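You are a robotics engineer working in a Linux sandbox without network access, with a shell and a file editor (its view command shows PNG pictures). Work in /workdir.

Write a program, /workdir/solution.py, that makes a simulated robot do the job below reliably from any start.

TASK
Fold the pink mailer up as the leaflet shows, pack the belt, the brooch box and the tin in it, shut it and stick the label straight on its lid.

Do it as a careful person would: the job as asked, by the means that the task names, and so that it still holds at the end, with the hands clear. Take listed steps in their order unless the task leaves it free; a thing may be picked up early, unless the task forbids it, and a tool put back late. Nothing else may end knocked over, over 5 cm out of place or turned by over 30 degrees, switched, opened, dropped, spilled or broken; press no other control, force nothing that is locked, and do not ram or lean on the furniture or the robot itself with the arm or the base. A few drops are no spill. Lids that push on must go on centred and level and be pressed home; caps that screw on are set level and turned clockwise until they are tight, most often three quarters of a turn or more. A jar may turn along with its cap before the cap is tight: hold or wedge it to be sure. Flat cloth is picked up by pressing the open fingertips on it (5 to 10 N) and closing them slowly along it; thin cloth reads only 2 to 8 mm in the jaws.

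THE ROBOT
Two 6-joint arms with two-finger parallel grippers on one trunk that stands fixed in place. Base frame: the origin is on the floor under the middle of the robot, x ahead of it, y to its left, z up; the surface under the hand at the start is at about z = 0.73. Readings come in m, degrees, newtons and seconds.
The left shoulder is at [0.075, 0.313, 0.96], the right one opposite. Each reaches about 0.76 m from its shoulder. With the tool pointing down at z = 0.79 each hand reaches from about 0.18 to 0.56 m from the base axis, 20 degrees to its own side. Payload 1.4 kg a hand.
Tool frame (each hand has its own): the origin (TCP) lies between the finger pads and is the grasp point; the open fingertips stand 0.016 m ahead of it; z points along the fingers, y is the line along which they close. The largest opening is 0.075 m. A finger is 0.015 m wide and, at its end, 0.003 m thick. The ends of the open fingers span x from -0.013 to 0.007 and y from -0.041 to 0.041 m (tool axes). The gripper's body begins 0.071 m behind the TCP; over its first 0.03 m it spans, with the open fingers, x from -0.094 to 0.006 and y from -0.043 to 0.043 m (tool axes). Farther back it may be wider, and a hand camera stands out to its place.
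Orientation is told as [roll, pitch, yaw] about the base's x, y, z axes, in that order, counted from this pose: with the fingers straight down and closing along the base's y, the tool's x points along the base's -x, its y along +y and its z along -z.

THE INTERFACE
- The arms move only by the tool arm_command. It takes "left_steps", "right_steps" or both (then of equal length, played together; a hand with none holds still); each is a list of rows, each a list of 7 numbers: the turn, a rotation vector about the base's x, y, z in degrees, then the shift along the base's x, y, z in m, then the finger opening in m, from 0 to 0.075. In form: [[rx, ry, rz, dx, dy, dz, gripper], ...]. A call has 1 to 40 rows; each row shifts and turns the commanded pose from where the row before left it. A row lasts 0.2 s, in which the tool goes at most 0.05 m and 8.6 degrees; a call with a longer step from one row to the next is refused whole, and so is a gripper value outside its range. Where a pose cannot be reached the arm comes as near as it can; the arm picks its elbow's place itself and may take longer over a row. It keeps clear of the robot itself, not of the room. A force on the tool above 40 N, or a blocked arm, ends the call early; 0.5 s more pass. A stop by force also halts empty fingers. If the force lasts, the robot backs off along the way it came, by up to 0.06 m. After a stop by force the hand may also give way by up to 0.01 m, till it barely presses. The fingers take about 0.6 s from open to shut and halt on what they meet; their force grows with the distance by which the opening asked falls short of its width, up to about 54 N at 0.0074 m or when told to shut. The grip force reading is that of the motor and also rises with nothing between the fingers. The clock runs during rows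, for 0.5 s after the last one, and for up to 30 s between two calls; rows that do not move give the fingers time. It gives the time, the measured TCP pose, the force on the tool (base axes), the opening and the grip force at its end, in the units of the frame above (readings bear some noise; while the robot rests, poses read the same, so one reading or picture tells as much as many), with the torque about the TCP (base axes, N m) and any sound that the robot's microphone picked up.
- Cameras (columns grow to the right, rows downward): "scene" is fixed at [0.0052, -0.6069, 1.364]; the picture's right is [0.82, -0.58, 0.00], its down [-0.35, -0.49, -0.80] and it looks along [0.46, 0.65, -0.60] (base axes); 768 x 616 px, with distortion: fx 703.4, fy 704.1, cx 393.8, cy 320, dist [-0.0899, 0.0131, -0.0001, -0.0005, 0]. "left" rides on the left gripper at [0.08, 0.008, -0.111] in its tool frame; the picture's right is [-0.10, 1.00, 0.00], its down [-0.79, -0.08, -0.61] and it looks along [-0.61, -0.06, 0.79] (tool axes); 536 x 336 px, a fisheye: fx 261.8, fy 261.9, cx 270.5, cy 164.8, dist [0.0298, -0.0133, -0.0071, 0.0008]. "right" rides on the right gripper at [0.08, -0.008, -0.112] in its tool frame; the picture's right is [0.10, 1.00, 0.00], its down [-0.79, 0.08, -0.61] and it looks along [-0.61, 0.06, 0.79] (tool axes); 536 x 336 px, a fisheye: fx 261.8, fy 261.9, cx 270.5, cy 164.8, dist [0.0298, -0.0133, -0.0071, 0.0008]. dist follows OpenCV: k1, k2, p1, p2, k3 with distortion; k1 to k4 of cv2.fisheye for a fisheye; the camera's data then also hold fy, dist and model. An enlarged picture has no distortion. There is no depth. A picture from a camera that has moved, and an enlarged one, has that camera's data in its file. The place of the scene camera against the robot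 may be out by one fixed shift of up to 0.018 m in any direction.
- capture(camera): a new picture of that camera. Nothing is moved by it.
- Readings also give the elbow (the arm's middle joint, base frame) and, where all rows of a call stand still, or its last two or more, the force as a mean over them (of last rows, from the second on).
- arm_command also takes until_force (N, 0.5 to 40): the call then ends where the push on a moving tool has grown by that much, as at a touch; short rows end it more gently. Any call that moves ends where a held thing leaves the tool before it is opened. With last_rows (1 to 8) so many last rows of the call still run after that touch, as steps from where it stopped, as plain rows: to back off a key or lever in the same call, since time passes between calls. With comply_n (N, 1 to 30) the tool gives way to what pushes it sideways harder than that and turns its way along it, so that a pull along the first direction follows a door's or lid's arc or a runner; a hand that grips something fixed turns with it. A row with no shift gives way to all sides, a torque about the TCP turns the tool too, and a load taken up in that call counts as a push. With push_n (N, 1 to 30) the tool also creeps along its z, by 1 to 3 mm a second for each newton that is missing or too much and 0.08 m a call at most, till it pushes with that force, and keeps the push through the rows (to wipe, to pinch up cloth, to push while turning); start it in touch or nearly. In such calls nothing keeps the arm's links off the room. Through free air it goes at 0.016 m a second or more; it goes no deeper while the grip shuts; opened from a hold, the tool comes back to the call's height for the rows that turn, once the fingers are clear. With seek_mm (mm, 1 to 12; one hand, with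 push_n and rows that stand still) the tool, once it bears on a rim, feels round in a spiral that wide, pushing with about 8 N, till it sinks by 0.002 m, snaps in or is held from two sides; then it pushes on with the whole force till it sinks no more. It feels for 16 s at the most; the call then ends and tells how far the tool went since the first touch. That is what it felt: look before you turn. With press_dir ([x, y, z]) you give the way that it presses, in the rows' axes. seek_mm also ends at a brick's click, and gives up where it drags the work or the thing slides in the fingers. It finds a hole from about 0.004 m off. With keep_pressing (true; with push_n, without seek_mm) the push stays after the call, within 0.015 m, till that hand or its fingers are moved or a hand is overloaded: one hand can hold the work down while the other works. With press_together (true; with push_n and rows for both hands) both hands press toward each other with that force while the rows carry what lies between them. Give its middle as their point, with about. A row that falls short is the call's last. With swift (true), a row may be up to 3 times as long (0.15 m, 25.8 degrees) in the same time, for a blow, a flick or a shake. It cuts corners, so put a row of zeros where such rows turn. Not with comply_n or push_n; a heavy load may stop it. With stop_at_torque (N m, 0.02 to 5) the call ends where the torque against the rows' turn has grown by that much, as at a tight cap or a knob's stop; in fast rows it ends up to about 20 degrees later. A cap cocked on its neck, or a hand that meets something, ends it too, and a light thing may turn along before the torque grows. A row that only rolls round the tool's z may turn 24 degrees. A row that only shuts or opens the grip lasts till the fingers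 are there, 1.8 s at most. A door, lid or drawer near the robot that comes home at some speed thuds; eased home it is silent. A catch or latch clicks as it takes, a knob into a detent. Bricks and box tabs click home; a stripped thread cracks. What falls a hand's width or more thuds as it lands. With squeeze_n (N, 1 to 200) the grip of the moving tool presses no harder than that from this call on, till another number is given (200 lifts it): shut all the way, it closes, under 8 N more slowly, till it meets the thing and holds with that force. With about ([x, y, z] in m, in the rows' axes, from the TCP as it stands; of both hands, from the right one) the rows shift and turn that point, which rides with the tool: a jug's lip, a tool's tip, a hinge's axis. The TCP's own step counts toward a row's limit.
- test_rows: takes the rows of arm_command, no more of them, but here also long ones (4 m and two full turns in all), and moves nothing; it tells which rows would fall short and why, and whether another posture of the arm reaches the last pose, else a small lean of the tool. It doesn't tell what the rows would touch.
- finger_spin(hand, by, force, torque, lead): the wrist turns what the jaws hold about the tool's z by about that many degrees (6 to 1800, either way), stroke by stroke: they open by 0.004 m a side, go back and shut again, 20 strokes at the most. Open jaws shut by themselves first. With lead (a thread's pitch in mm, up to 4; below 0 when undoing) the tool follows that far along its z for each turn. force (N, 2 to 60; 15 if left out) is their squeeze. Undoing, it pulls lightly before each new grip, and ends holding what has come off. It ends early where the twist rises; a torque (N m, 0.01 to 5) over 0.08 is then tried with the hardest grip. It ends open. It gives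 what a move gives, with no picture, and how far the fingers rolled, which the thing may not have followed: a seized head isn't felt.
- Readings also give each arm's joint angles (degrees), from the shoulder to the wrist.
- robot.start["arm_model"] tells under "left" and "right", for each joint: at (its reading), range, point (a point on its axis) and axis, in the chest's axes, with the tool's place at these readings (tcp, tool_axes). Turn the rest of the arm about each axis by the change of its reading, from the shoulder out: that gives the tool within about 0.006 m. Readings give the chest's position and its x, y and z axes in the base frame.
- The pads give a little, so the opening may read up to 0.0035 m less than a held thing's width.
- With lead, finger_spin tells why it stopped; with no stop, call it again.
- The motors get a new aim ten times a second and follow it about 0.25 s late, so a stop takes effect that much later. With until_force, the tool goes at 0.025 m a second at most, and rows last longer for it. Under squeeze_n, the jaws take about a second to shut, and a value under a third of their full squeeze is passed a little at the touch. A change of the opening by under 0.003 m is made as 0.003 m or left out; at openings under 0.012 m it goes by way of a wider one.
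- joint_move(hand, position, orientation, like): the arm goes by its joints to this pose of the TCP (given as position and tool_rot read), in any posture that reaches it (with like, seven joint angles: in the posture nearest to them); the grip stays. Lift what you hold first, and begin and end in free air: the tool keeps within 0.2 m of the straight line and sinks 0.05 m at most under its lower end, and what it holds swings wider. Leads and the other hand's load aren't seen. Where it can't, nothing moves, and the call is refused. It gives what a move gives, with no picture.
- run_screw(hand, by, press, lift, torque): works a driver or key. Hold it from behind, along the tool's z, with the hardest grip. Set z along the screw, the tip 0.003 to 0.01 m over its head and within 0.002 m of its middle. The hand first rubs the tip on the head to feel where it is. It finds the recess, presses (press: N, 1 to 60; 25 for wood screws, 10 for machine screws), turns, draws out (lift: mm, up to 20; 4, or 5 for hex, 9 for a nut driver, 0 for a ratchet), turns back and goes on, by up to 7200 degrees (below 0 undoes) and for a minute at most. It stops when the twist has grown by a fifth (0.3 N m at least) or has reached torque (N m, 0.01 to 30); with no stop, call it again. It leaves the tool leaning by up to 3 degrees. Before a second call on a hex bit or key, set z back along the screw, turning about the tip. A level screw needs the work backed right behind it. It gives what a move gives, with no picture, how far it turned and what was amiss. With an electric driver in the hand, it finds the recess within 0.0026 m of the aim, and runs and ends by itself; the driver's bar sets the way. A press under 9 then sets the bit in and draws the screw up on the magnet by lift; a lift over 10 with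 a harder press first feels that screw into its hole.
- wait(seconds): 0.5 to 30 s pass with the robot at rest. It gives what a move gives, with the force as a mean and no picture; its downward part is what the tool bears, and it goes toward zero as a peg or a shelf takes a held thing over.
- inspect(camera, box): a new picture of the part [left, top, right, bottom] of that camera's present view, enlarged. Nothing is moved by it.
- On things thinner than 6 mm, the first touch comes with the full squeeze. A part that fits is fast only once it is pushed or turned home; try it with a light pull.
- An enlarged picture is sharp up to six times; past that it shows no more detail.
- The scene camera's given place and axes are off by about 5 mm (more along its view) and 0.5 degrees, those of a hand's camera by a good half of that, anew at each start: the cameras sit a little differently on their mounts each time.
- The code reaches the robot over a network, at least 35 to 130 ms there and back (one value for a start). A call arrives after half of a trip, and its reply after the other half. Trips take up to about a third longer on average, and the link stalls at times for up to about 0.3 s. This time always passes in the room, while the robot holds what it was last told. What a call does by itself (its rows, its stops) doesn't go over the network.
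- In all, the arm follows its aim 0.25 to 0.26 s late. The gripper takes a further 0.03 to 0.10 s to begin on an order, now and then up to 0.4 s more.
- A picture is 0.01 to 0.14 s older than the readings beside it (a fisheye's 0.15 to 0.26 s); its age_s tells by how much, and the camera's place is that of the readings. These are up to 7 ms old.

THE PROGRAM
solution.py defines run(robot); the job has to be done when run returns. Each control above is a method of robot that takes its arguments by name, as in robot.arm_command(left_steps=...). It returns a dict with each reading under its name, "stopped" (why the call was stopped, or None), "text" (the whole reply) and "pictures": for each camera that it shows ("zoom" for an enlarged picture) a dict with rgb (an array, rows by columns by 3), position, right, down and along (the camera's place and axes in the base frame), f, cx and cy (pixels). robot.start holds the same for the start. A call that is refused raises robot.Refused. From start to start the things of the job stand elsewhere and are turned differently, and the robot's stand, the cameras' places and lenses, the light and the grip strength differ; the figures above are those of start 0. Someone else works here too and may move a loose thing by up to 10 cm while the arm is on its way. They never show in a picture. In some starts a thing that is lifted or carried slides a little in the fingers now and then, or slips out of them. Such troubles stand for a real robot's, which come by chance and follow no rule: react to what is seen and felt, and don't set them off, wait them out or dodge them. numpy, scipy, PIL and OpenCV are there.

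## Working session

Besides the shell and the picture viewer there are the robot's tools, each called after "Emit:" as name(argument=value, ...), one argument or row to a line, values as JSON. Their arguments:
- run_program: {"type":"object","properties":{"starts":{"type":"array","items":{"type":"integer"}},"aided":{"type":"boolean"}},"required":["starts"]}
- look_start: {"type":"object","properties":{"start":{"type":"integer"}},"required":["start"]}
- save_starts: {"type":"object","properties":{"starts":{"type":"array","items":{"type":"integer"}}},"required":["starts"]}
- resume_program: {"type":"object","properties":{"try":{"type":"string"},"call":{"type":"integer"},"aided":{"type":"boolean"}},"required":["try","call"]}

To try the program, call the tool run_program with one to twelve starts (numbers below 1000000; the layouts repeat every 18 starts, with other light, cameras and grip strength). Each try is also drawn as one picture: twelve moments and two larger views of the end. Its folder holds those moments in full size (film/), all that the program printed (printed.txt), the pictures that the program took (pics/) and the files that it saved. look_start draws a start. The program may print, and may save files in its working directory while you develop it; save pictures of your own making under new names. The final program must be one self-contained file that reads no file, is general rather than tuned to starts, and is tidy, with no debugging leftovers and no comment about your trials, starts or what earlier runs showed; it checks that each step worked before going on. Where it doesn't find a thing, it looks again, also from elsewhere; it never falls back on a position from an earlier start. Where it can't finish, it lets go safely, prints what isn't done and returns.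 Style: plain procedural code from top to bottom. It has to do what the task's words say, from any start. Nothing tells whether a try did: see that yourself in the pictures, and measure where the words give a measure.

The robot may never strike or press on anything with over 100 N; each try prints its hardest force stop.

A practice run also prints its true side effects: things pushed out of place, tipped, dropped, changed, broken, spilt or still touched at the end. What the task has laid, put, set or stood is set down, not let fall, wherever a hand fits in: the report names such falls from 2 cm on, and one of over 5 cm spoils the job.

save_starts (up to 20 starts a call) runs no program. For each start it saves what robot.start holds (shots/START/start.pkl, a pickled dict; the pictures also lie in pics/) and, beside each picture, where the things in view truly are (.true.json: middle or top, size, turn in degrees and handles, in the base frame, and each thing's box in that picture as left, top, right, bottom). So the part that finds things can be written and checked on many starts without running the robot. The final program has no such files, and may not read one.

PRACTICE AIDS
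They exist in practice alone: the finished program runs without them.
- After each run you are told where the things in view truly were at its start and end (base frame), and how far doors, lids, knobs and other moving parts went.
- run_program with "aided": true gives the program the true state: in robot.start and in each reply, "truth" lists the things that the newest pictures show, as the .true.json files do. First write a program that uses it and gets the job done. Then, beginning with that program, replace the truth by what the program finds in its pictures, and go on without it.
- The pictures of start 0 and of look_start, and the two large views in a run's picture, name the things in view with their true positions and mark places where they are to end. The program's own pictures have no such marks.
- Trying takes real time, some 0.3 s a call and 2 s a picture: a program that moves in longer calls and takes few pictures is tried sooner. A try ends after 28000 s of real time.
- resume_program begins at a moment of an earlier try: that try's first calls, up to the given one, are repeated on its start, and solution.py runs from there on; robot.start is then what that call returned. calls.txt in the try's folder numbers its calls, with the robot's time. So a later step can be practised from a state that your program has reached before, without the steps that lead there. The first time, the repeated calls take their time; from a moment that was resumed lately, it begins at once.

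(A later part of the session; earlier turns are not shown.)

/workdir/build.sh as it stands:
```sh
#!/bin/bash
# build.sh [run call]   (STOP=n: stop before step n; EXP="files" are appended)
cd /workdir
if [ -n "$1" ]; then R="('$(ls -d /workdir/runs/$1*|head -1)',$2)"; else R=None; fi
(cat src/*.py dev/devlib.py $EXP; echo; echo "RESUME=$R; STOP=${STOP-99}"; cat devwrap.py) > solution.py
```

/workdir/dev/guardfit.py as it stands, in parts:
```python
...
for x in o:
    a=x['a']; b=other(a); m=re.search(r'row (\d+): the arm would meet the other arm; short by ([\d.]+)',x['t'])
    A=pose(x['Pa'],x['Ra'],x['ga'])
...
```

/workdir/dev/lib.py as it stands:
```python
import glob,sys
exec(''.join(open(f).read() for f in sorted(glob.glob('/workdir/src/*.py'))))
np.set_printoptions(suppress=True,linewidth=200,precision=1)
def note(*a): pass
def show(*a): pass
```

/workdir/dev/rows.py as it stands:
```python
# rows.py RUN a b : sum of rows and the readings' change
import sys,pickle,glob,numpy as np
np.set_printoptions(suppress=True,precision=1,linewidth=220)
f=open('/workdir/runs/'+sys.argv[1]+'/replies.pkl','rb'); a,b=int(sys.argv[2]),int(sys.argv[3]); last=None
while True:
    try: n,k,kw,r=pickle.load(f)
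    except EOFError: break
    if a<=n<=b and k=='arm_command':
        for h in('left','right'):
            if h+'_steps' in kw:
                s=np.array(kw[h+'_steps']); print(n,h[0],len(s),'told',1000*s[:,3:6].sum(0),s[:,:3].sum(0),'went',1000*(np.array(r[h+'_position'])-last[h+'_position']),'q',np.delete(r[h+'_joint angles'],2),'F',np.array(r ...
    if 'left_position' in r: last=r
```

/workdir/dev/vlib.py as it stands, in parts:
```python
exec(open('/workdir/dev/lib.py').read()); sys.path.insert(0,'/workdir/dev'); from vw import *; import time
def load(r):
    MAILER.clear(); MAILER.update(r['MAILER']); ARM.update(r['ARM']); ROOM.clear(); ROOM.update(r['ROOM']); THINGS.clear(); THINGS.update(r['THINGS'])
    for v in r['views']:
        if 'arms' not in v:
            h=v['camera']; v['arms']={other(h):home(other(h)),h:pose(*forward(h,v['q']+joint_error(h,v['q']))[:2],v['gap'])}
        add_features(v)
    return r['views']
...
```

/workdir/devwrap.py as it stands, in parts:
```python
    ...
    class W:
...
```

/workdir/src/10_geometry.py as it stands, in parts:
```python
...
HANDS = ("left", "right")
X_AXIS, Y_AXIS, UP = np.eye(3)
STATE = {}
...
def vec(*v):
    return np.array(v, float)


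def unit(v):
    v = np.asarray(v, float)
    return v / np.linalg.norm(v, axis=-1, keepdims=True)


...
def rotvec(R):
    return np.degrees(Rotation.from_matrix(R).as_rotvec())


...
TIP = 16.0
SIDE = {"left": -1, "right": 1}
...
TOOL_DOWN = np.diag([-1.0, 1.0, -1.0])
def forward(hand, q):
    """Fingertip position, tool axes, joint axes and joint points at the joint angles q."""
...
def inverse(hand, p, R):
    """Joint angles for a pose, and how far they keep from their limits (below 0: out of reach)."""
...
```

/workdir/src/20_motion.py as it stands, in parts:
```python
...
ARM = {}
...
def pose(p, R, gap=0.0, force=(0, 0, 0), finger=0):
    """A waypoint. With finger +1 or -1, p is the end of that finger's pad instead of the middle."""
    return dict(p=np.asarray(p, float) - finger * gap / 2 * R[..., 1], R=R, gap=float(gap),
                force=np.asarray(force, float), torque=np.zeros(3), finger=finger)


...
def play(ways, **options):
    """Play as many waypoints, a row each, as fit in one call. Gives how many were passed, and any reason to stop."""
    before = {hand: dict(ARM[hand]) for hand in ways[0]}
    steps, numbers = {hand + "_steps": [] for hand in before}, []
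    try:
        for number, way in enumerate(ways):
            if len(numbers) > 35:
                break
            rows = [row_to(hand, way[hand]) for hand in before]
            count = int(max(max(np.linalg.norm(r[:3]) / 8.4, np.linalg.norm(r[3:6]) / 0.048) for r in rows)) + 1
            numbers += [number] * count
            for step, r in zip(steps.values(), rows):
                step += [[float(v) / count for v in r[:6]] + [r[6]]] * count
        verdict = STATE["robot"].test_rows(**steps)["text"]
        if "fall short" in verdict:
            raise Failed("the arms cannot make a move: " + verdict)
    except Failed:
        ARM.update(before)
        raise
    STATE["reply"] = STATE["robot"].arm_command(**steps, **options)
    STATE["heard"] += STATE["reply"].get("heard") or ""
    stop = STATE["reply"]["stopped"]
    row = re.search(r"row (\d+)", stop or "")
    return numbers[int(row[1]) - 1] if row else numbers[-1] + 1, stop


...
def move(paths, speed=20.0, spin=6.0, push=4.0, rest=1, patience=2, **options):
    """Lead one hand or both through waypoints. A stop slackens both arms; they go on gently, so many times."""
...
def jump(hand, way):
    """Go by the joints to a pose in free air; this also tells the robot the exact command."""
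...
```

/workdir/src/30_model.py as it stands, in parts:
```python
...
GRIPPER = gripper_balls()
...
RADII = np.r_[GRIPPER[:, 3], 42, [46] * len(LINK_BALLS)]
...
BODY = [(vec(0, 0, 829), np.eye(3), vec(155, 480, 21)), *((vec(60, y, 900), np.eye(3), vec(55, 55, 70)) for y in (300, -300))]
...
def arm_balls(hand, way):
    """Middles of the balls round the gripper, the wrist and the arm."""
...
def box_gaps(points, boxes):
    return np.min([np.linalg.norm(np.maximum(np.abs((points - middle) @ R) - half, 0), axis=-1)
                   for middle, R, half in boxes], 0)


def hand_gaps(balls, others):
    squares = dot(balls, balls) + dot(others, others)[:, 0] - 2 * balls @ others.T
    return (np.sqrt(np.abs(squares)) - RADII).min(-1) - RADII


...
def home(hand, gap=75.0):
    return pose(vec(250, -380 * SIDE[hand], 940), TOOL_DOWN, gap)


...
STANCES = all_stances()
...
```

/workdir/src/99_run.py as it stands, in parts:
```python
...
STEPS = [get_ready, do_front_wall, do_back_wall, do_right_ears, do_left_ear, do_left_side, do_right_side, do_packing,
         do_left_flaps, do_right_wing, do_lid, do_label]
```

```bash
cd /workdir && python3 dev/rows.py 070_start14 210 218;  python3 dev/rows.py 070_start8 287 303; python3 dev/rows.py 070_start1 371 373;  python3 dev/rows.py 070_start1 909 910; cat > tmp/t.py <<'EOF'
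import pickle,glob,numpy as np
out=[]
for d in glob.glob('/workdir/runs/070_*')+glob.glob('/workdir/runs/068_*'):
    f=open(d+'/replies.pkl','rb')
    while 1:
        try: n,k,kw,r=pickle.load(f)
        except EOFError: break
        if k=='arm_command':
            for h in('left','right'):
                if h+'_steps' in kw:
                    s=np.array(kw[h+'_steps']); told=1000*s[:,3:6].sum(0); went=1000*(np.array(r[h+'_position'])-last[h+'_position'])
                    if told[2]<-30 and np.linalg.norm(went)<12: out.append((round(np.linalg.norm(told-went)),round(np.linalg.norm(s[:,:3].sum(0))),round(r[h+'_wrist_force'][2]),'S' if r['stopped'] else ''))
        if 'left_position' in r: last=r
print(sorted(set(out))[::-1][:25])
EOF
python3 tmp/t.py
```

```text
210 l 3 told [ -2.5   2.  -23.7] [ 0.4  0.5 -0. ] went [ -1.5   2.3 -21.4] q [38.8 73.2 46.7 32.4 67.4 42.6] F [-1.8  1.3  0.8] gap 0.0 
212 l 9 told [-12.2  17.1 -33.4] [4.8 2.5 0.4] went [-1.8 -0.7 -7.7] q [39.1 74.  46.9 31.5 67.8 42.8] F [ 5.7 -2.5  3.6] gap 0.0 
214 l 7 told [-48.9  66.3 -85.1] [16.5  8.1 -0.3] went [ 0.6 -1.7  1.3] q [38.9 73.3 48.7 29.3 66.7 43.3] F [-1.7  0.5  0.9] gap 0.0 stopped in row 7 (left hand): the arm was blocked 
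216 l 14 told [ -57.1   84.1 -113.2] [22.  10.1 -0. ] went [-0.3 -0.8  0.2] q [38.9 74.7 45.5 32.1 66.7 43.5] F [-1.2  2.1  0.1] gap 0.0 stopped in row 14 (left hand): the arm was blocked
216 r 14 told [7.9 0.5 1.9] [ 0.1 -1.1 -0.6] went [7.8 0.6 2.7] q [  8.   11.8 149.6  -8.   80.9  69.6] F [ 0.  -0.1 -0.1] gap 74.9 stopped in row 14 (left hand): the arm was blocked
218 l 14 told [ -54.2   83.6 -109.1] [20.8  8.6 -0. ] went [-0.1 -2.2  0.8] q [39.2 74.3 46.3 31.1 67.1 43.6] F [-0.2  0.8  0.4] gap 0.0 stopped in row 14 (left hand): the arm was blocked
218 r 14 told [-7.8 -0.7 -3.1] [-0.4  1.2  0.6] went [-7.4 -1.7 -3.4] q [  7.9  11.7 150.4  -7.4  80.9  69.2] F [-0.2 -1.4 -0.1] gap 74.9 stopped in row 14 (left hand): the arm was blocked
288 l 7 told [-43.8  51.9 -76.4] [14.2  6.7 -1.8] went [-2.7  4.1 -3.2] q [26.6 75.2 43.1 55.1 70.8 61.8] F [-0.4  0.1 22.5] gap 0.0 
290 r 6 told [ -0.6  -0.2 -25.3] [-0.  0.  0.] went [ -1.   -0.9 -24. ] q [ 17.9  32.4 125.5   1.4  77.8  57.7] F [-0.8  0.2  3.4] gap 74.8 
292 r 1 told [ 4.4 -1.3  2.2] [ 0.  -0.1 -0.4] went [ 1.9 -0.8  1.1] q [ 17.7  32.5 124.9   2.1  77.6  57.5] F [-1.2 -0.9 -0.2] gap 74.8 
294 r 1 told [-2.8 -1.6 -2.2] [-0.   0.1 -0.1] went [ 0.5 -0.1 -0.5] q [ 17.6  32.6 125.1   1.5  77.6  57.5] F [-0.1  1.1  1. ] gap 74.8 
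296 r 1 told [3.3 0.5 5.5] [ 0.3 -0.9 -0.1] went [-0.1 -0.3  0.1] q [ 17.6  32.4 125.4   1.2  77.7  57.7] F [ 2.2  0.3 -2.3] gap 74.8 
298 r 1 told [3.1 0.9 2.2] [ 0.  -0.1  0. ] went [1.1 0.5 2. ] q [ 17.6  32.2 125.1   1.7  77.7  57.7] F [-3.2 -0.9  0.5] gap 74.8 
300 r 8 told [45.6 23.2 16.2] [ 3.3 -8.3 -0. ] went [11.   5.8 -1. ] q [ 17.9  34.  121.8   3.   77.7  57.8] F [-6.  -3.9  0.9] gap 75.0 
303 r 27 told [ 25.9  14.7 -13.8] [ 5.8 -1.   0.1] went [-1.8 -2.8 23.5] q [ 18.9  33.2 112.2  21.7  80.7  58. ] F [ 0.7  0.2 -1.2] gap 51.7 stopped in row 14 (left hand): the force on the to
373 r 24 told [ 37.5  24.1 -17.5] [ 5.5 -9.3  0.2] went [ 13.   10.9 -28.5] q [ 26.   34.  130.2 -14.1  86.   83.4] F [-1.2 -0.5  2. ] gap 30.2 stopped in row 23 (right hand): the force on the t
910 l 14 told [  23.7 -237.7 -175.5] [-42.    2.1  52.4] went [  66.3 -164.5 -153. ] q [ -2.8  28.5 153.9 -31.9  64.9  56.6] F [-1.1  0.7 -0.4] gap 0.0 stopped in row 12 (left hand): the force on the to
[(155, 23, 1, 'S'), (153, 24, 0, 'S'), (153, 22, 0, 'S'), (152, 22, 0, 'S'), (150, 23, 0, 'S'), (149, 22, 1, 'S'), (148, 21, 0, 'S'), (147, 22, 0, 'S'), (147, 21, 2, 'S'), (146, 21, 1, 'S'), (144, 21, 1, 'S'), (122, 18, 2, 'S'), (122, 18, 1, 'S'), (121, 18, 1, 'S'), (117, 20, 22, ''), (110, 21, 0, 'S'), (109, 21, 0, 'S'), (97, 16, 22, ''), (96, 16, 25, ''), (95, 16, 20, ''), (95, 16, 19, ''), (94, 15, 19, ''), (85, 13, 20, ''), (84, 16, 1, 'S'), (83, 10, 22, '')]
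```

```bash
cd /workdir && cat > tmp/probe.py <<'EOF'
def probe():
    rb=STATE['robot']; rng=np.random.default_rng(5); out=[]
    for h in HANDS:
        aim=ARM[h]['aim']; move({h:pose(aim['p']+UP*max(0,940-aim['p'][2]),aim['R'],aim['gap'])}); jump(h,home(h))
    for h in HANDS:
        ARM[h].update(sag=np.zeros(6))
    def row(a,b,gap): return [*map(float,rotvec(b[1]@a[1].T)),*map(float,((b[0]-TIP*b[1][:,2])-(a[0]-TIP*a[1][:,2]))/1000),gap/1000]
    while len(out)<900:
        h=HANDS[len(out)%2]; s=SIDE[h]
        p=vec(rng.uniform(170,330),-s*rng.uniform(-170,330),rng.uniform(650,860)); R=STANCES[rng.integers(len(STANCES))]
        if R[2,2]>-0.55 or rng.random()>R[2,2]**4: continue
        gap=float(rng.choice([0,75])); w=pose(p,R,gap); q,m=inverse(h,p,R)
        if m<4: continue
        g=(box_gaps(arm_balls(h,w),BODY)-RADII).min()
        if not -12<g<35: continue
        q0=inverse(h,*ARM[h]['command'])[0]; qv,m=inverse(h,p+(70,0,20),R)
        if m<2: continue
        qm=qv*1; qm[1:4]=inverse(h,vec(330,-s*300,900),TOOL_DOWN)[0][1:4]
        ps=[ARM[h]['command']]+[forward(h,a)[:2] for a in [*np.linspace(q0,qm,5)[1:],*np.linspace(qm,qv,3)[1:]]]+[(p,R)]
        try: t=rb.test_rows(**{h+'_steps':[row(a,b,gap) for a,b in zip(ps[:-1],ps[1:])]})['text']
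        except Exception as e: t='REF'+str(e)
        out.append((h,w,t))
    pickle.dump(out,open('probe.pkl','wb'))
STEPS[:]=[probe]
EOF
EXP=tmp/probe.py ./build.sh
```

```text
(no output)
```

Emit:
run_program(
  starts=[3],
)

```text
start 3: the program ran to its end; ended at 50 s after 906 calls; force stops 0; side effects: none; picture: runs/071_start3/film.png
truly, at the start (base frame, m): pink mailer middle [0.342, -0.03, 0.731], turned -108.0 degrees; belt middle [0.349, 0.296, 0.744], turned -5.0 degrees; pink mailer inside top [0.346, -0.031, 0.733], turned -108.0 degrees; brooch box middle [0.355, 0.376, 0.744], turned -1.0 degrees; tin middle [0.362, 0.456, 0.744], turned -5.0 degrees; label middle [0.427, -0.259, 0.805], turned -116.0 degrees; pink mailer front wall middle [0.262, -0.004, 0.731], turned to 0.0 degrees (shut 90.0, open 0.0); pink mailer right front ear middle [0.229, -0.107, 0.731], turned to -0.0 degrees (shut 90.0, open 0.0); pink mailer right outer wall middle [0.305, -0.143, 0.731], turned to -0.0 degrees (shut 90.0, open 0.0); pink mailer right wall top middle [0.294, -0.175, 0.731], turned to 0.0 degrees (shut 90.0, open 0.0); pink mailer left front ear middle [0.298, 0.099, 0.731], turned to -0.0 degrees (shut 90.0, open 0.0); pink mailer back wall middle [0.423, -0.057, 0.731], turned to -0.0 degrees (shut 90.0, open 0.0); pink mailer right inner wall middle [0.284, -0.207, 0.731], turned to 0.0 degrees (shut 90.0, open 0.0); pink mailer right back ear middle [0.387, -0.159, 0.731], turned to 0.0 degrees (shut 90.0, open 0.0); order tray middle [0.355, 0.376, 0.736], turned -5.0 degrees; pink mailer left outer wall middle [0.38, 0.083, 0.731], turned to -0.0 degrees (shut 90.0, open 0.0)
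truly, at the end (base frame, m): pink mailer middle [0.342, -0.03, 0.731], turned -108.0 degrees; belt middle [0.349, 0.296, 0.744], turned -5.0 degrees; pink mailer inside top [0.346, -0.031, 0.733], turned -108.0 degrees; brooch box middle [0.355, 0.376, 0.744], turned -1.0 degrees; tin middle [0.362, 0.456, 0.744], turned -5.0 degrees; label middle [0.427, -0.259, 0.805], turned -116.0 degrees; order tray middle [0.355, 0.376, 0.736], turned -5.0 degrees; pink mailer right inner wall middle [0.284, -0.207, 0.731], turned to 0.0 degrees (shut 90.0, open 0.0); label feeder middle [0.467, -0.278, 0.767], turned -116.0 degrees; pink mailer right wall top middle [0.294, -0.175, 0.731], turned to 0.0 degrees (shut 90.0, open 0.0); pink mailer right outer wall middle [0.305, -0.143, 0.731], turned to -0.0 degrees (shut 90.0, open 0.0); pink mailer right back ear middle [0.387, -0.159, 0.731], turned to 0.0 degrees (shut 90.0, open 0.0); pink mailer left inner wall middle [0.401, 0.147, 0.731], turned to 0.0 degrees (shut 90.0, open 0.0); pink mailer right front ear middle [0.229, -0.107, 0.731], turned to -0.0 degrees (shut 90.0, open 0.0); pink mailer left front ear middle [0.298, 0.099, 0.731], turned to -0.0 degrees (shut 90.0, open 0.0); pink mailer left wall top middle [0.39, 0.115, 0.731], turned to 0.0 degrees (shut 90.0, open 0.0)
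truly, parts that move: pink mailer front wall turns from 90 (shut) to 0 (open) degrees: 0 at the start, 0 to 0 on the way, 0 at the end; pink mailer right front ear turns from 90 (shut) to 0 (open) degrees: -0 at the start, -0 to -0 on the way, -0 at the end; pink mailer right outer wall turns from 90 (shut) to 0 (open) degrees: -0 at the start, -0 to -0 on the way, -0 at the end; pink mailer right wall top turns from 90 (shut) to 0 (open) degrees: 0 at the start, 0 to 0 on the way, 0 at the end; pink mailer left front ear turns from 90 (shut) to 0 (open) degrees: -0 at the start, -0 to -0 on the way, -0 at the end; pink mailer back wall turns from 90 (shut) to 0 (open) degrees: -0 at the start, -0 to -0 on the way, -0 at the end; pink mailer right inner wall turns from 90 (shut) to 0 (open) degrees: 0 at the start, 0 to 0 on the way, 0 at the end; pink mailer right back ear turns from 90 (shut) to 0 (open) degrees: 0 at the start, 0 to 0 on the way, 0 at the end
```

```bash
cd /workdir && cat > tmp/t.py <<'EOF'
exec(open('/workdir/dev/lib.py').read()); import pickle,collections
D=pickle.load(open('runs/071_start3/probe.pkl','rb'))
print(collections.Counter(re.sub(r'[-\d.]+','',t)[:95] for h,w,t in D).most_common(6))
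rows=[]
for h,w,t in D:
    if 'fall short' not in t: y=0;d=0
    elif re.search(r'short: row 7 \(row 7: the arm would meet the robot',t): y=1; d=1000*float(re.search(r'short by ([\d.]+)',t)[1])
    else: continue
    b=arm_balls(h,w); g=box_gaps(b,BODY)-RADII; i=g.argmin(); rows.append((g[i],y,d,i,b[i],h,w))
for lo in range(-12,35,4):
    r=[x for x in rows if lo<=x[0]<lo+4]; print(lo,len(r),sum(x[1] for x in r))
for x in sorted([x for x in rows if x[1]],key=lambda x:-x[0])[:25]: print(round(x[0]),x[2],x[3],GRIPPER[x[3],:4] if x[3]<len(GRIPPER) else '',x[4],x[5],x[6]['p'],x[6]['gap'])
pickle.dump(rows,open('tmp/rows.pkl','wb'))
EOF
python3 tmp/t.py
```

```text
[('every row is in reach', 484), ("right hand would fall short: row  (row : the arm would meet the robot's body; short by  m and  ", 209), ("left hand would fall short: row  (row : the arm would meet the robot's body; short by  m and  d", 189), ("left hand would fall short: row ,  (row : the arm would meet the robot's body; short by  m and ", 10), ("right hand would fall short: row ,  (row : the arm would meet the robot's body; short by  m and", 6), ("left hand would fall short: row , ,  (row : the arm would meet the robot's body; short by  m an", 1)]
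-12 66 64
-8 70 63
-4 75 62
0 75 53
4 79 52
8 79 35
12 83 23
16 58 11
20 87 16
24 67 10
28 72 5
32 71 4
35 9.0 53 [-66.7 -13.5 -70.   13.5] [189.4 -42.  883.8] left [234.9  -7.3 804.6] 0.0
34 8.0 58 [  -9.   27. -102.   17.] [ 206.5 -156.6  811.2] right [ 179.  -201.9  719.5] 0.0
34 3.0 65 [ -79.  -27. -102.   17.] [197.   71.5 878.5] left [224.  170.  795.2] 0.0
33 8.0 55 [-78.5 -13.5 -70.   13.5] [ 193.2 -307.2  781.6] right [ 179.1 -207.4  748.5] 0.0
31 14.0 42 [ -7.5  13.5 -70.   13.5] [180.7  62.1 886.1] right [225.7  58.8 830.4] 0.0
31 6.0 54 [-78.5  13.5 -70.   13.5] [ 199.2 -217.5  851.7] right [ 202.5 -289.9  774.2] 0.0
30 11.0 55 [-78.5 -13.5 -70.   13.5] [ 198.3 -283.5  810.1] right [ 198.9 -192.2  756.1] 0.0
29 3.0 67 [ -79.   27. -102.   17.] [200.4  -8.  858.5] right [246.9 -77.4 756.5] 0.0
28 13.0 74 [  84.    0. -135.   24.] [ 167.2 -339.4  936.5] right [ 216.5 -258.3  808.9] 0.0
28 3.0 55 [-78.5 -13.5 -70.   13.5] [192.6  98.4 867. ] left [280.3 126.  814.1] 0.0
27 12.0 74 [  84.    0. -135.   24.] [ 166.5 -326.4  919.9] right [ 208.5 -253.7  784.9] 0.0
27 11.0 55 [-78.5 -13.5 -70.   13.5] [193.2 -18.2 863.2] left [206.7  81.4 829.5] 0.0
27 6.0 76  [ 171.4  349.3 1016. ] left [265.4 311.7 818.4] 0.0
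27 8.0 54 [-78.5  13.5 -70.   13.5] [181.7 102.9 880.1] right [243.   52.  810.1] 0.0
26 16.0 0 [ 4.4  1.6 -3.   1.6] [182.9 247.4 812.5] left [182.6 251.8 809.1] 0.0
26 22.0 33 [ -4.5 -10.5 -55.   10.5] [ 184.9 -107.8  870.6] left [ 210.7 -129.7  825.8] 0.0
26 4.0 24 [ -1.5   7.5 -42.    7.5] [188.2 148.1 851.8] left [190.6 149.7 809.2] 0.0
25 11.0 67 [ -79.   27. -102.   17.] [190.2   7.1 872.2] right [ 217.2 -115.5  831.9] 0.0
24 16.0 1 [ 4.4 -1.6 -3.   1.6] [178.6 303.4 797.9] left [179.9 300.4 793.4] 0.0
24 18.0 67 [ -79.   27. -102.   17.] [ 169.7 -103.8  888.1] right [ 264.8 -145.1  806.7] 0.0
23 22.0 67 [ -79.   27. -102.   17.] [180.7 -23.7 777.4] right [ 199.1 -117.1  686.2] 0.0
23 17.0 54 [-78.5  13.5 -70.   13.5] [191.1 -37.5 827.1] right [ 179.6 -109.9  750.4] 0.0
22 7.0 58 [  -9.   27. -102.   17.] [194.1 -70.7 831.5] right [ 180.7 -131.6  745.9] 0.0
22 7.0 56 [  -9.  -27. -102.   17.] [ 194.  -326.2  850.7] right [ 212.9 -229.7  811.3] 0.0
22 14.0 65 [ -79.  -27. -102.   17.] [192.3 181.1 860.9] left [226.5 296.5 807.1] 0.0
```

```bash
cd /workdir && cat > tmp/t.py <<'EOF'
exec(open('/workdir/dev/lib.py').read()); import pickle
from scipy.optimize import minimize
rows=pickle.load(open('tmp/rows.pkl','rb')); Y=np.array([x[1] for x in rows])
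for G in ('own',75):
    B=np.array([arm_balls(x[5],dict(x[6],gap=x[6]['gap'] if G=='own' else 75.)) for x in rows])
    def gaps(p): return (box_gaps(B,[(vec(0,0,(p[1]+p[2])/2),np.eye(3),vec(p[0],480,(p[2]-p[1])/2)),*((vec(60,y,900),np.eye(3),vec(p[4],p[4],p[5])) for y in(300,-300))])-RADII)
    def nll(p): z=(gaps(p).min(1)-p[3])/3; return np.logaddexp(0,np.where(Y,z,-z)).clip(0,4).sum()
    r=minimize(nll,[150,808,850,10,55,70],method='Powell'); g=gaps(r.x); m=g.min(1)-r.x[3]
    print(G,r.x,r.fun,[(lo,((m>=lo)&(m<lo+4)).sum(),Y[(m>=lo)&(m<lo+4)].sum()) for lo in range(-16,24,4)])
for k in [k for k in np.argsort(-m) if Y[k]][:14]:
    i=g[k].argmin(); print(round(m[k]),rows[k][2],i,GRIPPER[i,:4] if i<len(GRIPPER) else '',B[k,i],rows[k][5][0],'nearest dir in tool',unit(np.clip(B[k,i],(-99,-480,r.x[1]),(r.x[0],480,r.x[2]))-B[k,i])@rows[k][6]['R'])
EOF
python3 tmp/t.py | sed 's/np.int64//g; s/[()]//g'
```

```text
own [148.9 807.3 842.7  15.5  31.7  57.8] 441.0696395432451 [-16, 55, 51, -12, 76, 67, -8, 69, 47, -4, 65, 37, 0, 85, 32, 4, 77, 19, 8, 70, 16, 12, 64, 13, 16, 69, 8, 20, 89, 6]
75 [ 152.1  800.2  845.6    9.5 -141.    70. ] 226.7403320932128 [-16, 72, 72, -12, 77, 72, -8, 86, 66, -4, 73, 50, 0, 77, 33, 4, 75, 13, 8, 61, 2, 12, 57, 0, 16, 67, 0, 20, 57, 0]
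58 6.0 74 [  84.    0. -135.   24.] [129.4 278.3 937.3] l nearest dir in tool [0.2 0.7 0.7]
37 3.0 43 [ -7.5 -13.5 -70.   13.5] [211.5 247.6 854.2] l nearest dir in tool [ 0.9 -0.3  0.1]
31 19.0 25 [ -1.5  -7.5 -42.    7.5] [ 197.4 -356.7  862.4] r nearest dir in tool [ 0.8 -0.5  0.2]
9 3.0 43 [ -7.5 -13.5 -70.   13.5] [181.4  -7.3 857.5] l nearest dir in tool [ 0.8 -0.5 -0.2]
8 3.0 44 [-19.3  13.5 -70.   13.5] [177.7 259.8 782.5] l nearest dir in tool [ 0.   0.9 -0.5]
8 3.0 2 [-7.3  1.6 -3.   1.6] [ 162.1 -133.9  861.5] r nearest dir in tool [0.  0.4 0.9]
7 17.0 54 [-78.5  13.5 -70.   13.5] [157.7 145.6 770.6] r nearest dir in tool [-0.1  0.3 -0.9]
6 3.0 1 [ 4.4 -1.6 -3.   1.6] [161.5 281.2 860.3] l nearest dir in tool [ 0.2 -0.2  1. ]
6 4.0 0 [ 4.4  1.6 -3.   1.6] [155.6 -26.4 862.7] r nearest dir in tool [ 0.3 -0.6  0.8]
6 3.0 54 [-78.5  13.5 -70.   13.5] [ 181.2 -154.3  824.3] r nearest dir in tool [-0.5  0.9 -0.2]
6 3.0 54 [-78.5  13.5 -70.   13.5] [ 180.9 -227.7  823.7] r nearest dir in tool [-0.9  0.5  0. ]
6 22.0 54 [-78.5  13.5 -70.   13.5] [153.1 -52.1 771.8] r nearest dir in tool [-0.   0.7 -0.7]
5 3.0 55 [-78.5 -13.5 -70.   13.5] [174.2 130.9 863.1] l nearest dir in tool [-0.8 -0.4  0.4]
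5 18.0 54 [-78.5  13.5 -70.   13.5] [ 160.4 -107.   773.6] r nearest dir in tool [ 0.   0.6 -0.8]
```

```bash
cd /workdir && cat > tmp/probe.py <<'EOF'
def probe():
    rb=STATE['robot']; rng=np.random.default_rng(5); out=[]
    for h in HANDS:
        aim=ARM[h]['aim']; move({h:pose(aim['p']+UP*max(0,940-aim['p'][2]),aim['R'],aim['gap'])}); jump(h,home(h))
    def row(a,b,gap): return [*map(float,rotvec(b[1]@a[1].T)),*map(float,((b[0]-TIP*b[1][:,2])-(a[0]-TIP*a[1][:,2]))/1000),gap/1000]
    def rows(h,p,R,pre,gap):
        s=SIDE[h]; q0=inverse(h,*ARM[h]['command'])[0]; qv,m=inverse(h,p+pre,R)
        qm=qv*1; qm[0]=q0[0]; qm[1:4]=inverse(h,vec(330,-s*300,900),TOOL_DOWN)[0][1:4]
        ps=[ARM[h]['command']]+[forward(h,a)[:2] for a in [*np.linspace(q0,qm,5)[1:],*np.linspace(qm,qv,3)[1:]]]+[(p,R)]
        return [row(a,b,gap) for a,b in zip(ps[:-1],ps[1:])] if m>2 else None
    def stance():
        while 1:
            R=STANCES[rng.integers(len(STANCES))]
            if R[2,2]<-0.55 and rng.random()<R[2,2]**2: return R
    for gap in (75.,0.):
        move({h:home(h,gap) for h in HANDS},rest=5); n=0
        while n<(300 if gap==0 else 0):
            h=HANDS[n%2]; s=SIDE[h]; p=vec(rng.uniform(170,330),-s*rng.uniform(-170,330),rng.uniform(650,860)); R=stance(); w=pose(p,R,gap)
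            if inverse(h,p,R)[1]<4 or not -8<(box_gaps(arm_balls(h,w),BODY)-RADII).min()<35: continue
            r=rows(h,p,R,vec(70,0,20),gap)
            if r: out.append(('body',h,w,rb.test_rows(**{h+'_steps':r})['text'])); n+=1
        n=0
        while n<500:
            c=vec(rng.uniform(330,450),rng.uniform(-100,60),760); W={h:pose(c+rng.uniform((-70,-30,-30),(70,130,60))*(1,-SIDE[h],1),stance(),gap) for h in HANDS}
            if min(min(inverse(h,W[h]['p'],W[h]['R'])[1]*8,(box_gaps(arm_balls(h,W[h]),BODY)-RADII).min()) for h in HANDS)<30: continue
            if not -10<hand_gaps(*(arm_balls(h,W[h]) for h in HANDS)).min()<45: continue
            r={h+'_steps':rows(h,W[h]['p'],W[h]['R'],vec(0,-SIDE[h]*70,0),gap) for h in HANDS}
            if all(r.values()): out.append(('two',0,W,rb.test_rows(**r)['text'])); n+=1
    pickle.dump(out,open('probe.pkl','wb'))
STEPS[:]=[probe]
EOF
EXP=tmp/probe.py ./build.sh
```

```text
(no output)
```

Emit:
run_program(
  starts=[3],
)

```text
start 3: the program ran to its end; ended at 95 s after 1310 calls; force stops 0; side effects: none; picture: runs/072_start3/film.png
truly, at the start (base frame, m): pink mailer middle [0.342, -0.03, 0.731], turned -108.0 degrees; belt middle [0.349, 0.296, 0.744], turned -5.0 degrees; pink mailer inside top [0.346, -0.031, 0.733], turned -108.0 degrees; brooch box middle [0.355, 0.376, 0.744], turned -1.0 degrees; tin middle [0.362, 0.456, 0.744], turned -5.0 degrees; label middle [0.427, -0.259, 0.805], turned -116.0 degrees; pink mailer front wall middle [0.262, -0.004, 0.731], turned to 0.0 degrees (shut 90.0, open 0.0); pink mailer right front ear middle [0.229, -0.107, 0.731], turned to -0.0 degrees (shut 90.0, open 0.0); pink mailer right outer wall middle [0.305, -0.143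, 0.731], turned to -0.0 degrees (shut 90.0, open 0.0); pink mailer right wall top middle [0.294, -0.175, 0.731], turned to 0.0 degrees (shut 90.0, open 0.0); pink mailer left front ear middle [0.298, 0.099, 0.731], turned to -0.0 degrees (shut 90.0, open 0.0); pink mailer back wall middle [0.423, -0.057, 0.731], turned to -0.0 degrees (shut 90.0, open 0.0); pink mailer right inner wall middle [0.284, -0.207, 0.731], turned to 0.0 degrees (shut 90.0, open 0.0); pink mailer right back ear middle [0.387, -0.159, 0.731], turned to 0.0 degrees (shut 90.0, open 0.0); order tray middle [0.355, 0.376, 0.736], turned -5.0 degrees; pink mailer left outer wall middle [0.38, 0.083, 0.731], turned to -0.0 degrees (shut 90.0, open 0.0)
truly, at the end (base frame, m): pink mailer middle [0.342, -0.03, 0.731], turned -108.0 degrees; belt middle [0.349, 0.296, 0.744], turned -5.0 degrees; pink mailer inside top [0.346, -0.031, 0.733], turned -108.0 degrees; brooch box middle [0.355, 0.376, 0.744], turned -1.0 degrees; tin middle [0.362, 0.456, 0.744], turned -5.0 degrees; label middle [0.427, -0.259, 0.805], turned -116.0 degrees; order tray middle [0.355, 0.376, 0.736], turned -5.0 degrees; pink mailer right inner wall middle [0.284, -0.207, 0.731], turned to 0.0 degrees (shut 90.0, open 0.0); label feeder middle [0.467, -0.278, 0.767], turned -116.0 degrees; pink mailer right wall top middle [0.294, -0.175, 0.731], turned to 0.0 degrees (shut 90.0, open 0.0); pink mailer right outer wall middle [0.305, -0.143, 0.731], turned to -0.0 degrees (shut 90.0, open 0.0); pink mailer right back ear middle [0.387, -0.159, 0.731], turned to 0.0 degrees (shut 90.0, open 0.0); pink mailer right front ear middle [0.229, -0.107, 0.731], turned to -0.0 degrees (shut 90.0, open 0.0); pink mailer left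 inner wall middle [0.401, 0.147, 0.731], turned to 0.0 degrees (shut 90.0, open 0.0); pink mailer left front ear middle [0.298, 0.099, 0.731], turned to -0.0 degrees (shut 90.0, open 0.0); pink mailer left wall top middle [0.39, 0.115, 0.731], turned to 0.0 degrees (shut 90.0, open 0.0)
truly, parts that move: pink mailer front wall turns from 90 (shut) to 0 (open) degrees: 0 at the start, 0 to 0 on the way, 0 at the end; pink mailer right front ear turns from 90 (shut) to 0 (open) degrees: -0 at the start, -0 to -0 on the way, -0 at the end; pink mailer right outer wall turns from 90 (shut) to 0 (open) degrees: -0 at the start, -0 to -0 on the way, -0 at the end; pink mailer right wall top turns from 90 (shut) to 0 (open) degrees: 0 at the start, 0 to 0 on the way, 0 at the end; pink mailer left front ear turns from 90 (shut) to 0 (open) degrees: -0 at the start, -0 to -0 on the way, -0 at the end; pink mailer back wall turns from 90 (shut) to 0 (open) degrees: -0 at the start, -0 to -0 on the way, -0 at the end; pink mailer right inner wall turns from 90 (shut) to 0 (open) degrees: 0 at the start, 0 to 0 on the way, 0 at the end; pink mailer right back ear turns from 90 (shut) to 0 (open) degrees: 0 at the start, 0 to 0 on the way, 0 at the end
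```

```bash
cd /workdir && cat > tmp/t.py <<'EOF'
exec(open('/workdir/dev/lib.py').read()); import pickle
D=pickle.load(open('runs/072_start3/probe.pkl','rb'))
BX=[(vec(0,0,823),np.eye(3),vec(152,480,23))]+BODY[1:]
def hist(m,Y,a=-12,b=44): print(' '.join(f'{lo}:{Y[(m>=lo)&(m<lo+4)].sum()}/{((m>=lo)&(m<lo+4)).sum()}' for lo in range(a,b,4)))
B=[(h,w,'fall short' in t) for k,h,w,t in D if k=='body' and ('fall short' not in t or 'short: row 7 (' in t)]
Y=np.array([b[2] for b in B])
for G in (0.,75.): hist(np.array([(box_gaps(arm_balls(h,dict(w,gap=G)),BX)-RADII).min() for h,w,_ in B]),Y)
for g0 in (75,0):
  T=[(W,'fall short' in t) for k,h,W,t in D if k=='two' and W['left']['gap']==g0 and ('fall short' not in t or ('row 7 (' in t and 'other arm' in t))]
  Y=np.array([t[1] for t in T]); print(g0,len(T))
  for G in (0.,75.):
    m=np.array([hand_gaps(*(arm_balls(h,dict(W[h],gap=G)) for h in HANDS)).min() for W,_ in T]); hist(m,Y)
    if G==g0:
      for k in [k for k in np.argsort(-m) if Y[k]][:8]:
        a,b=(arm_balls(h,T[k][0][h]) for h in HANDS); d=np.linalg.norm(a[:,None]-b,axis=2)-RADII-RADII[:,None]; i,j=np.unravel_index(d.argmin(),d.shape)
        print('  ',round(m[k]),*[GRIPPER[x,:3].round() if x<len(GRIPPER) else x-len(GRIPPER) for x in (i,j)])
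EOF
python3 tmp/t.py
```

```text
-12:2/2 -8:8/10 -4:24/27 0:16/22 4:8/23 8:6/22 12:5/34 16:0/27 20:0/23 24:0/29 28:0/32 32:0/27 36:0/16 40:0/0
-12:6/10 -8:17/22 -4:17/35 0:10/33 4:6/28 8:2/19 12:1/31 16:0/22 20:0/23 24:0/16 28:0/23 32:0/13 36:0/7 40:0/0
75 496
-12:1/8 -8:6/19 -4:3/23 0:3/29 4:2/26 8:2/25 12:1/32 16:1/24 20:1/22 24:0/35 28:0/32 32:0/28 36:0/26 40:0/29
-12:2/17 -8:10/46 -4:3/41 0:4/44 4:1/37 8:1/37 12:1/54 16:0/38 20:0/24 24:0/33 28:0/28 32:0/36 36:0/34 40:0/22
   15 0 [ -8. -14. -70.]
   8 1 [  84.    0. -135.]
   6 [ -56.   27. -102.] [  84.    0. -135.]
   3 0 [-79.  14. -70.]
   1 0 [ -4.  10. -55.]
   0 0 [  84.    0. -135.]
   0 [ -79.  -27. -102.] 0
   -2 [-79. -14. -70.] 1
0 493
-12:9/24 -8:7/44 -4:6/54 0:2/36 4:1/38 8:0/30 12:0/39 16:0/32 20:0/26 24:0/28 28:0/32 32:0/37 36:0/29 40:0/37
   5 [  84.    0. -135.] 0
   4 [  84.    0. -135.] 0
   2 [  84.    0. -135.] [ -56.  -27. -102.]
   0 [  84.    0. -135.] 0
   0 0 1
   -1 [-13.  -2. -10.] [ -79.  -27. -102.]
   -1 2 0
   -2 [  -9.  -27. -102.] 0
-12:5/49 -8:6/47 -4:3/61 0:1/37 4:1/34 8:0/33 12:0/37 16:0/26 20:0/19 24:0/17 28:0/13 32:0/15 36:0/10 40:0/11
```

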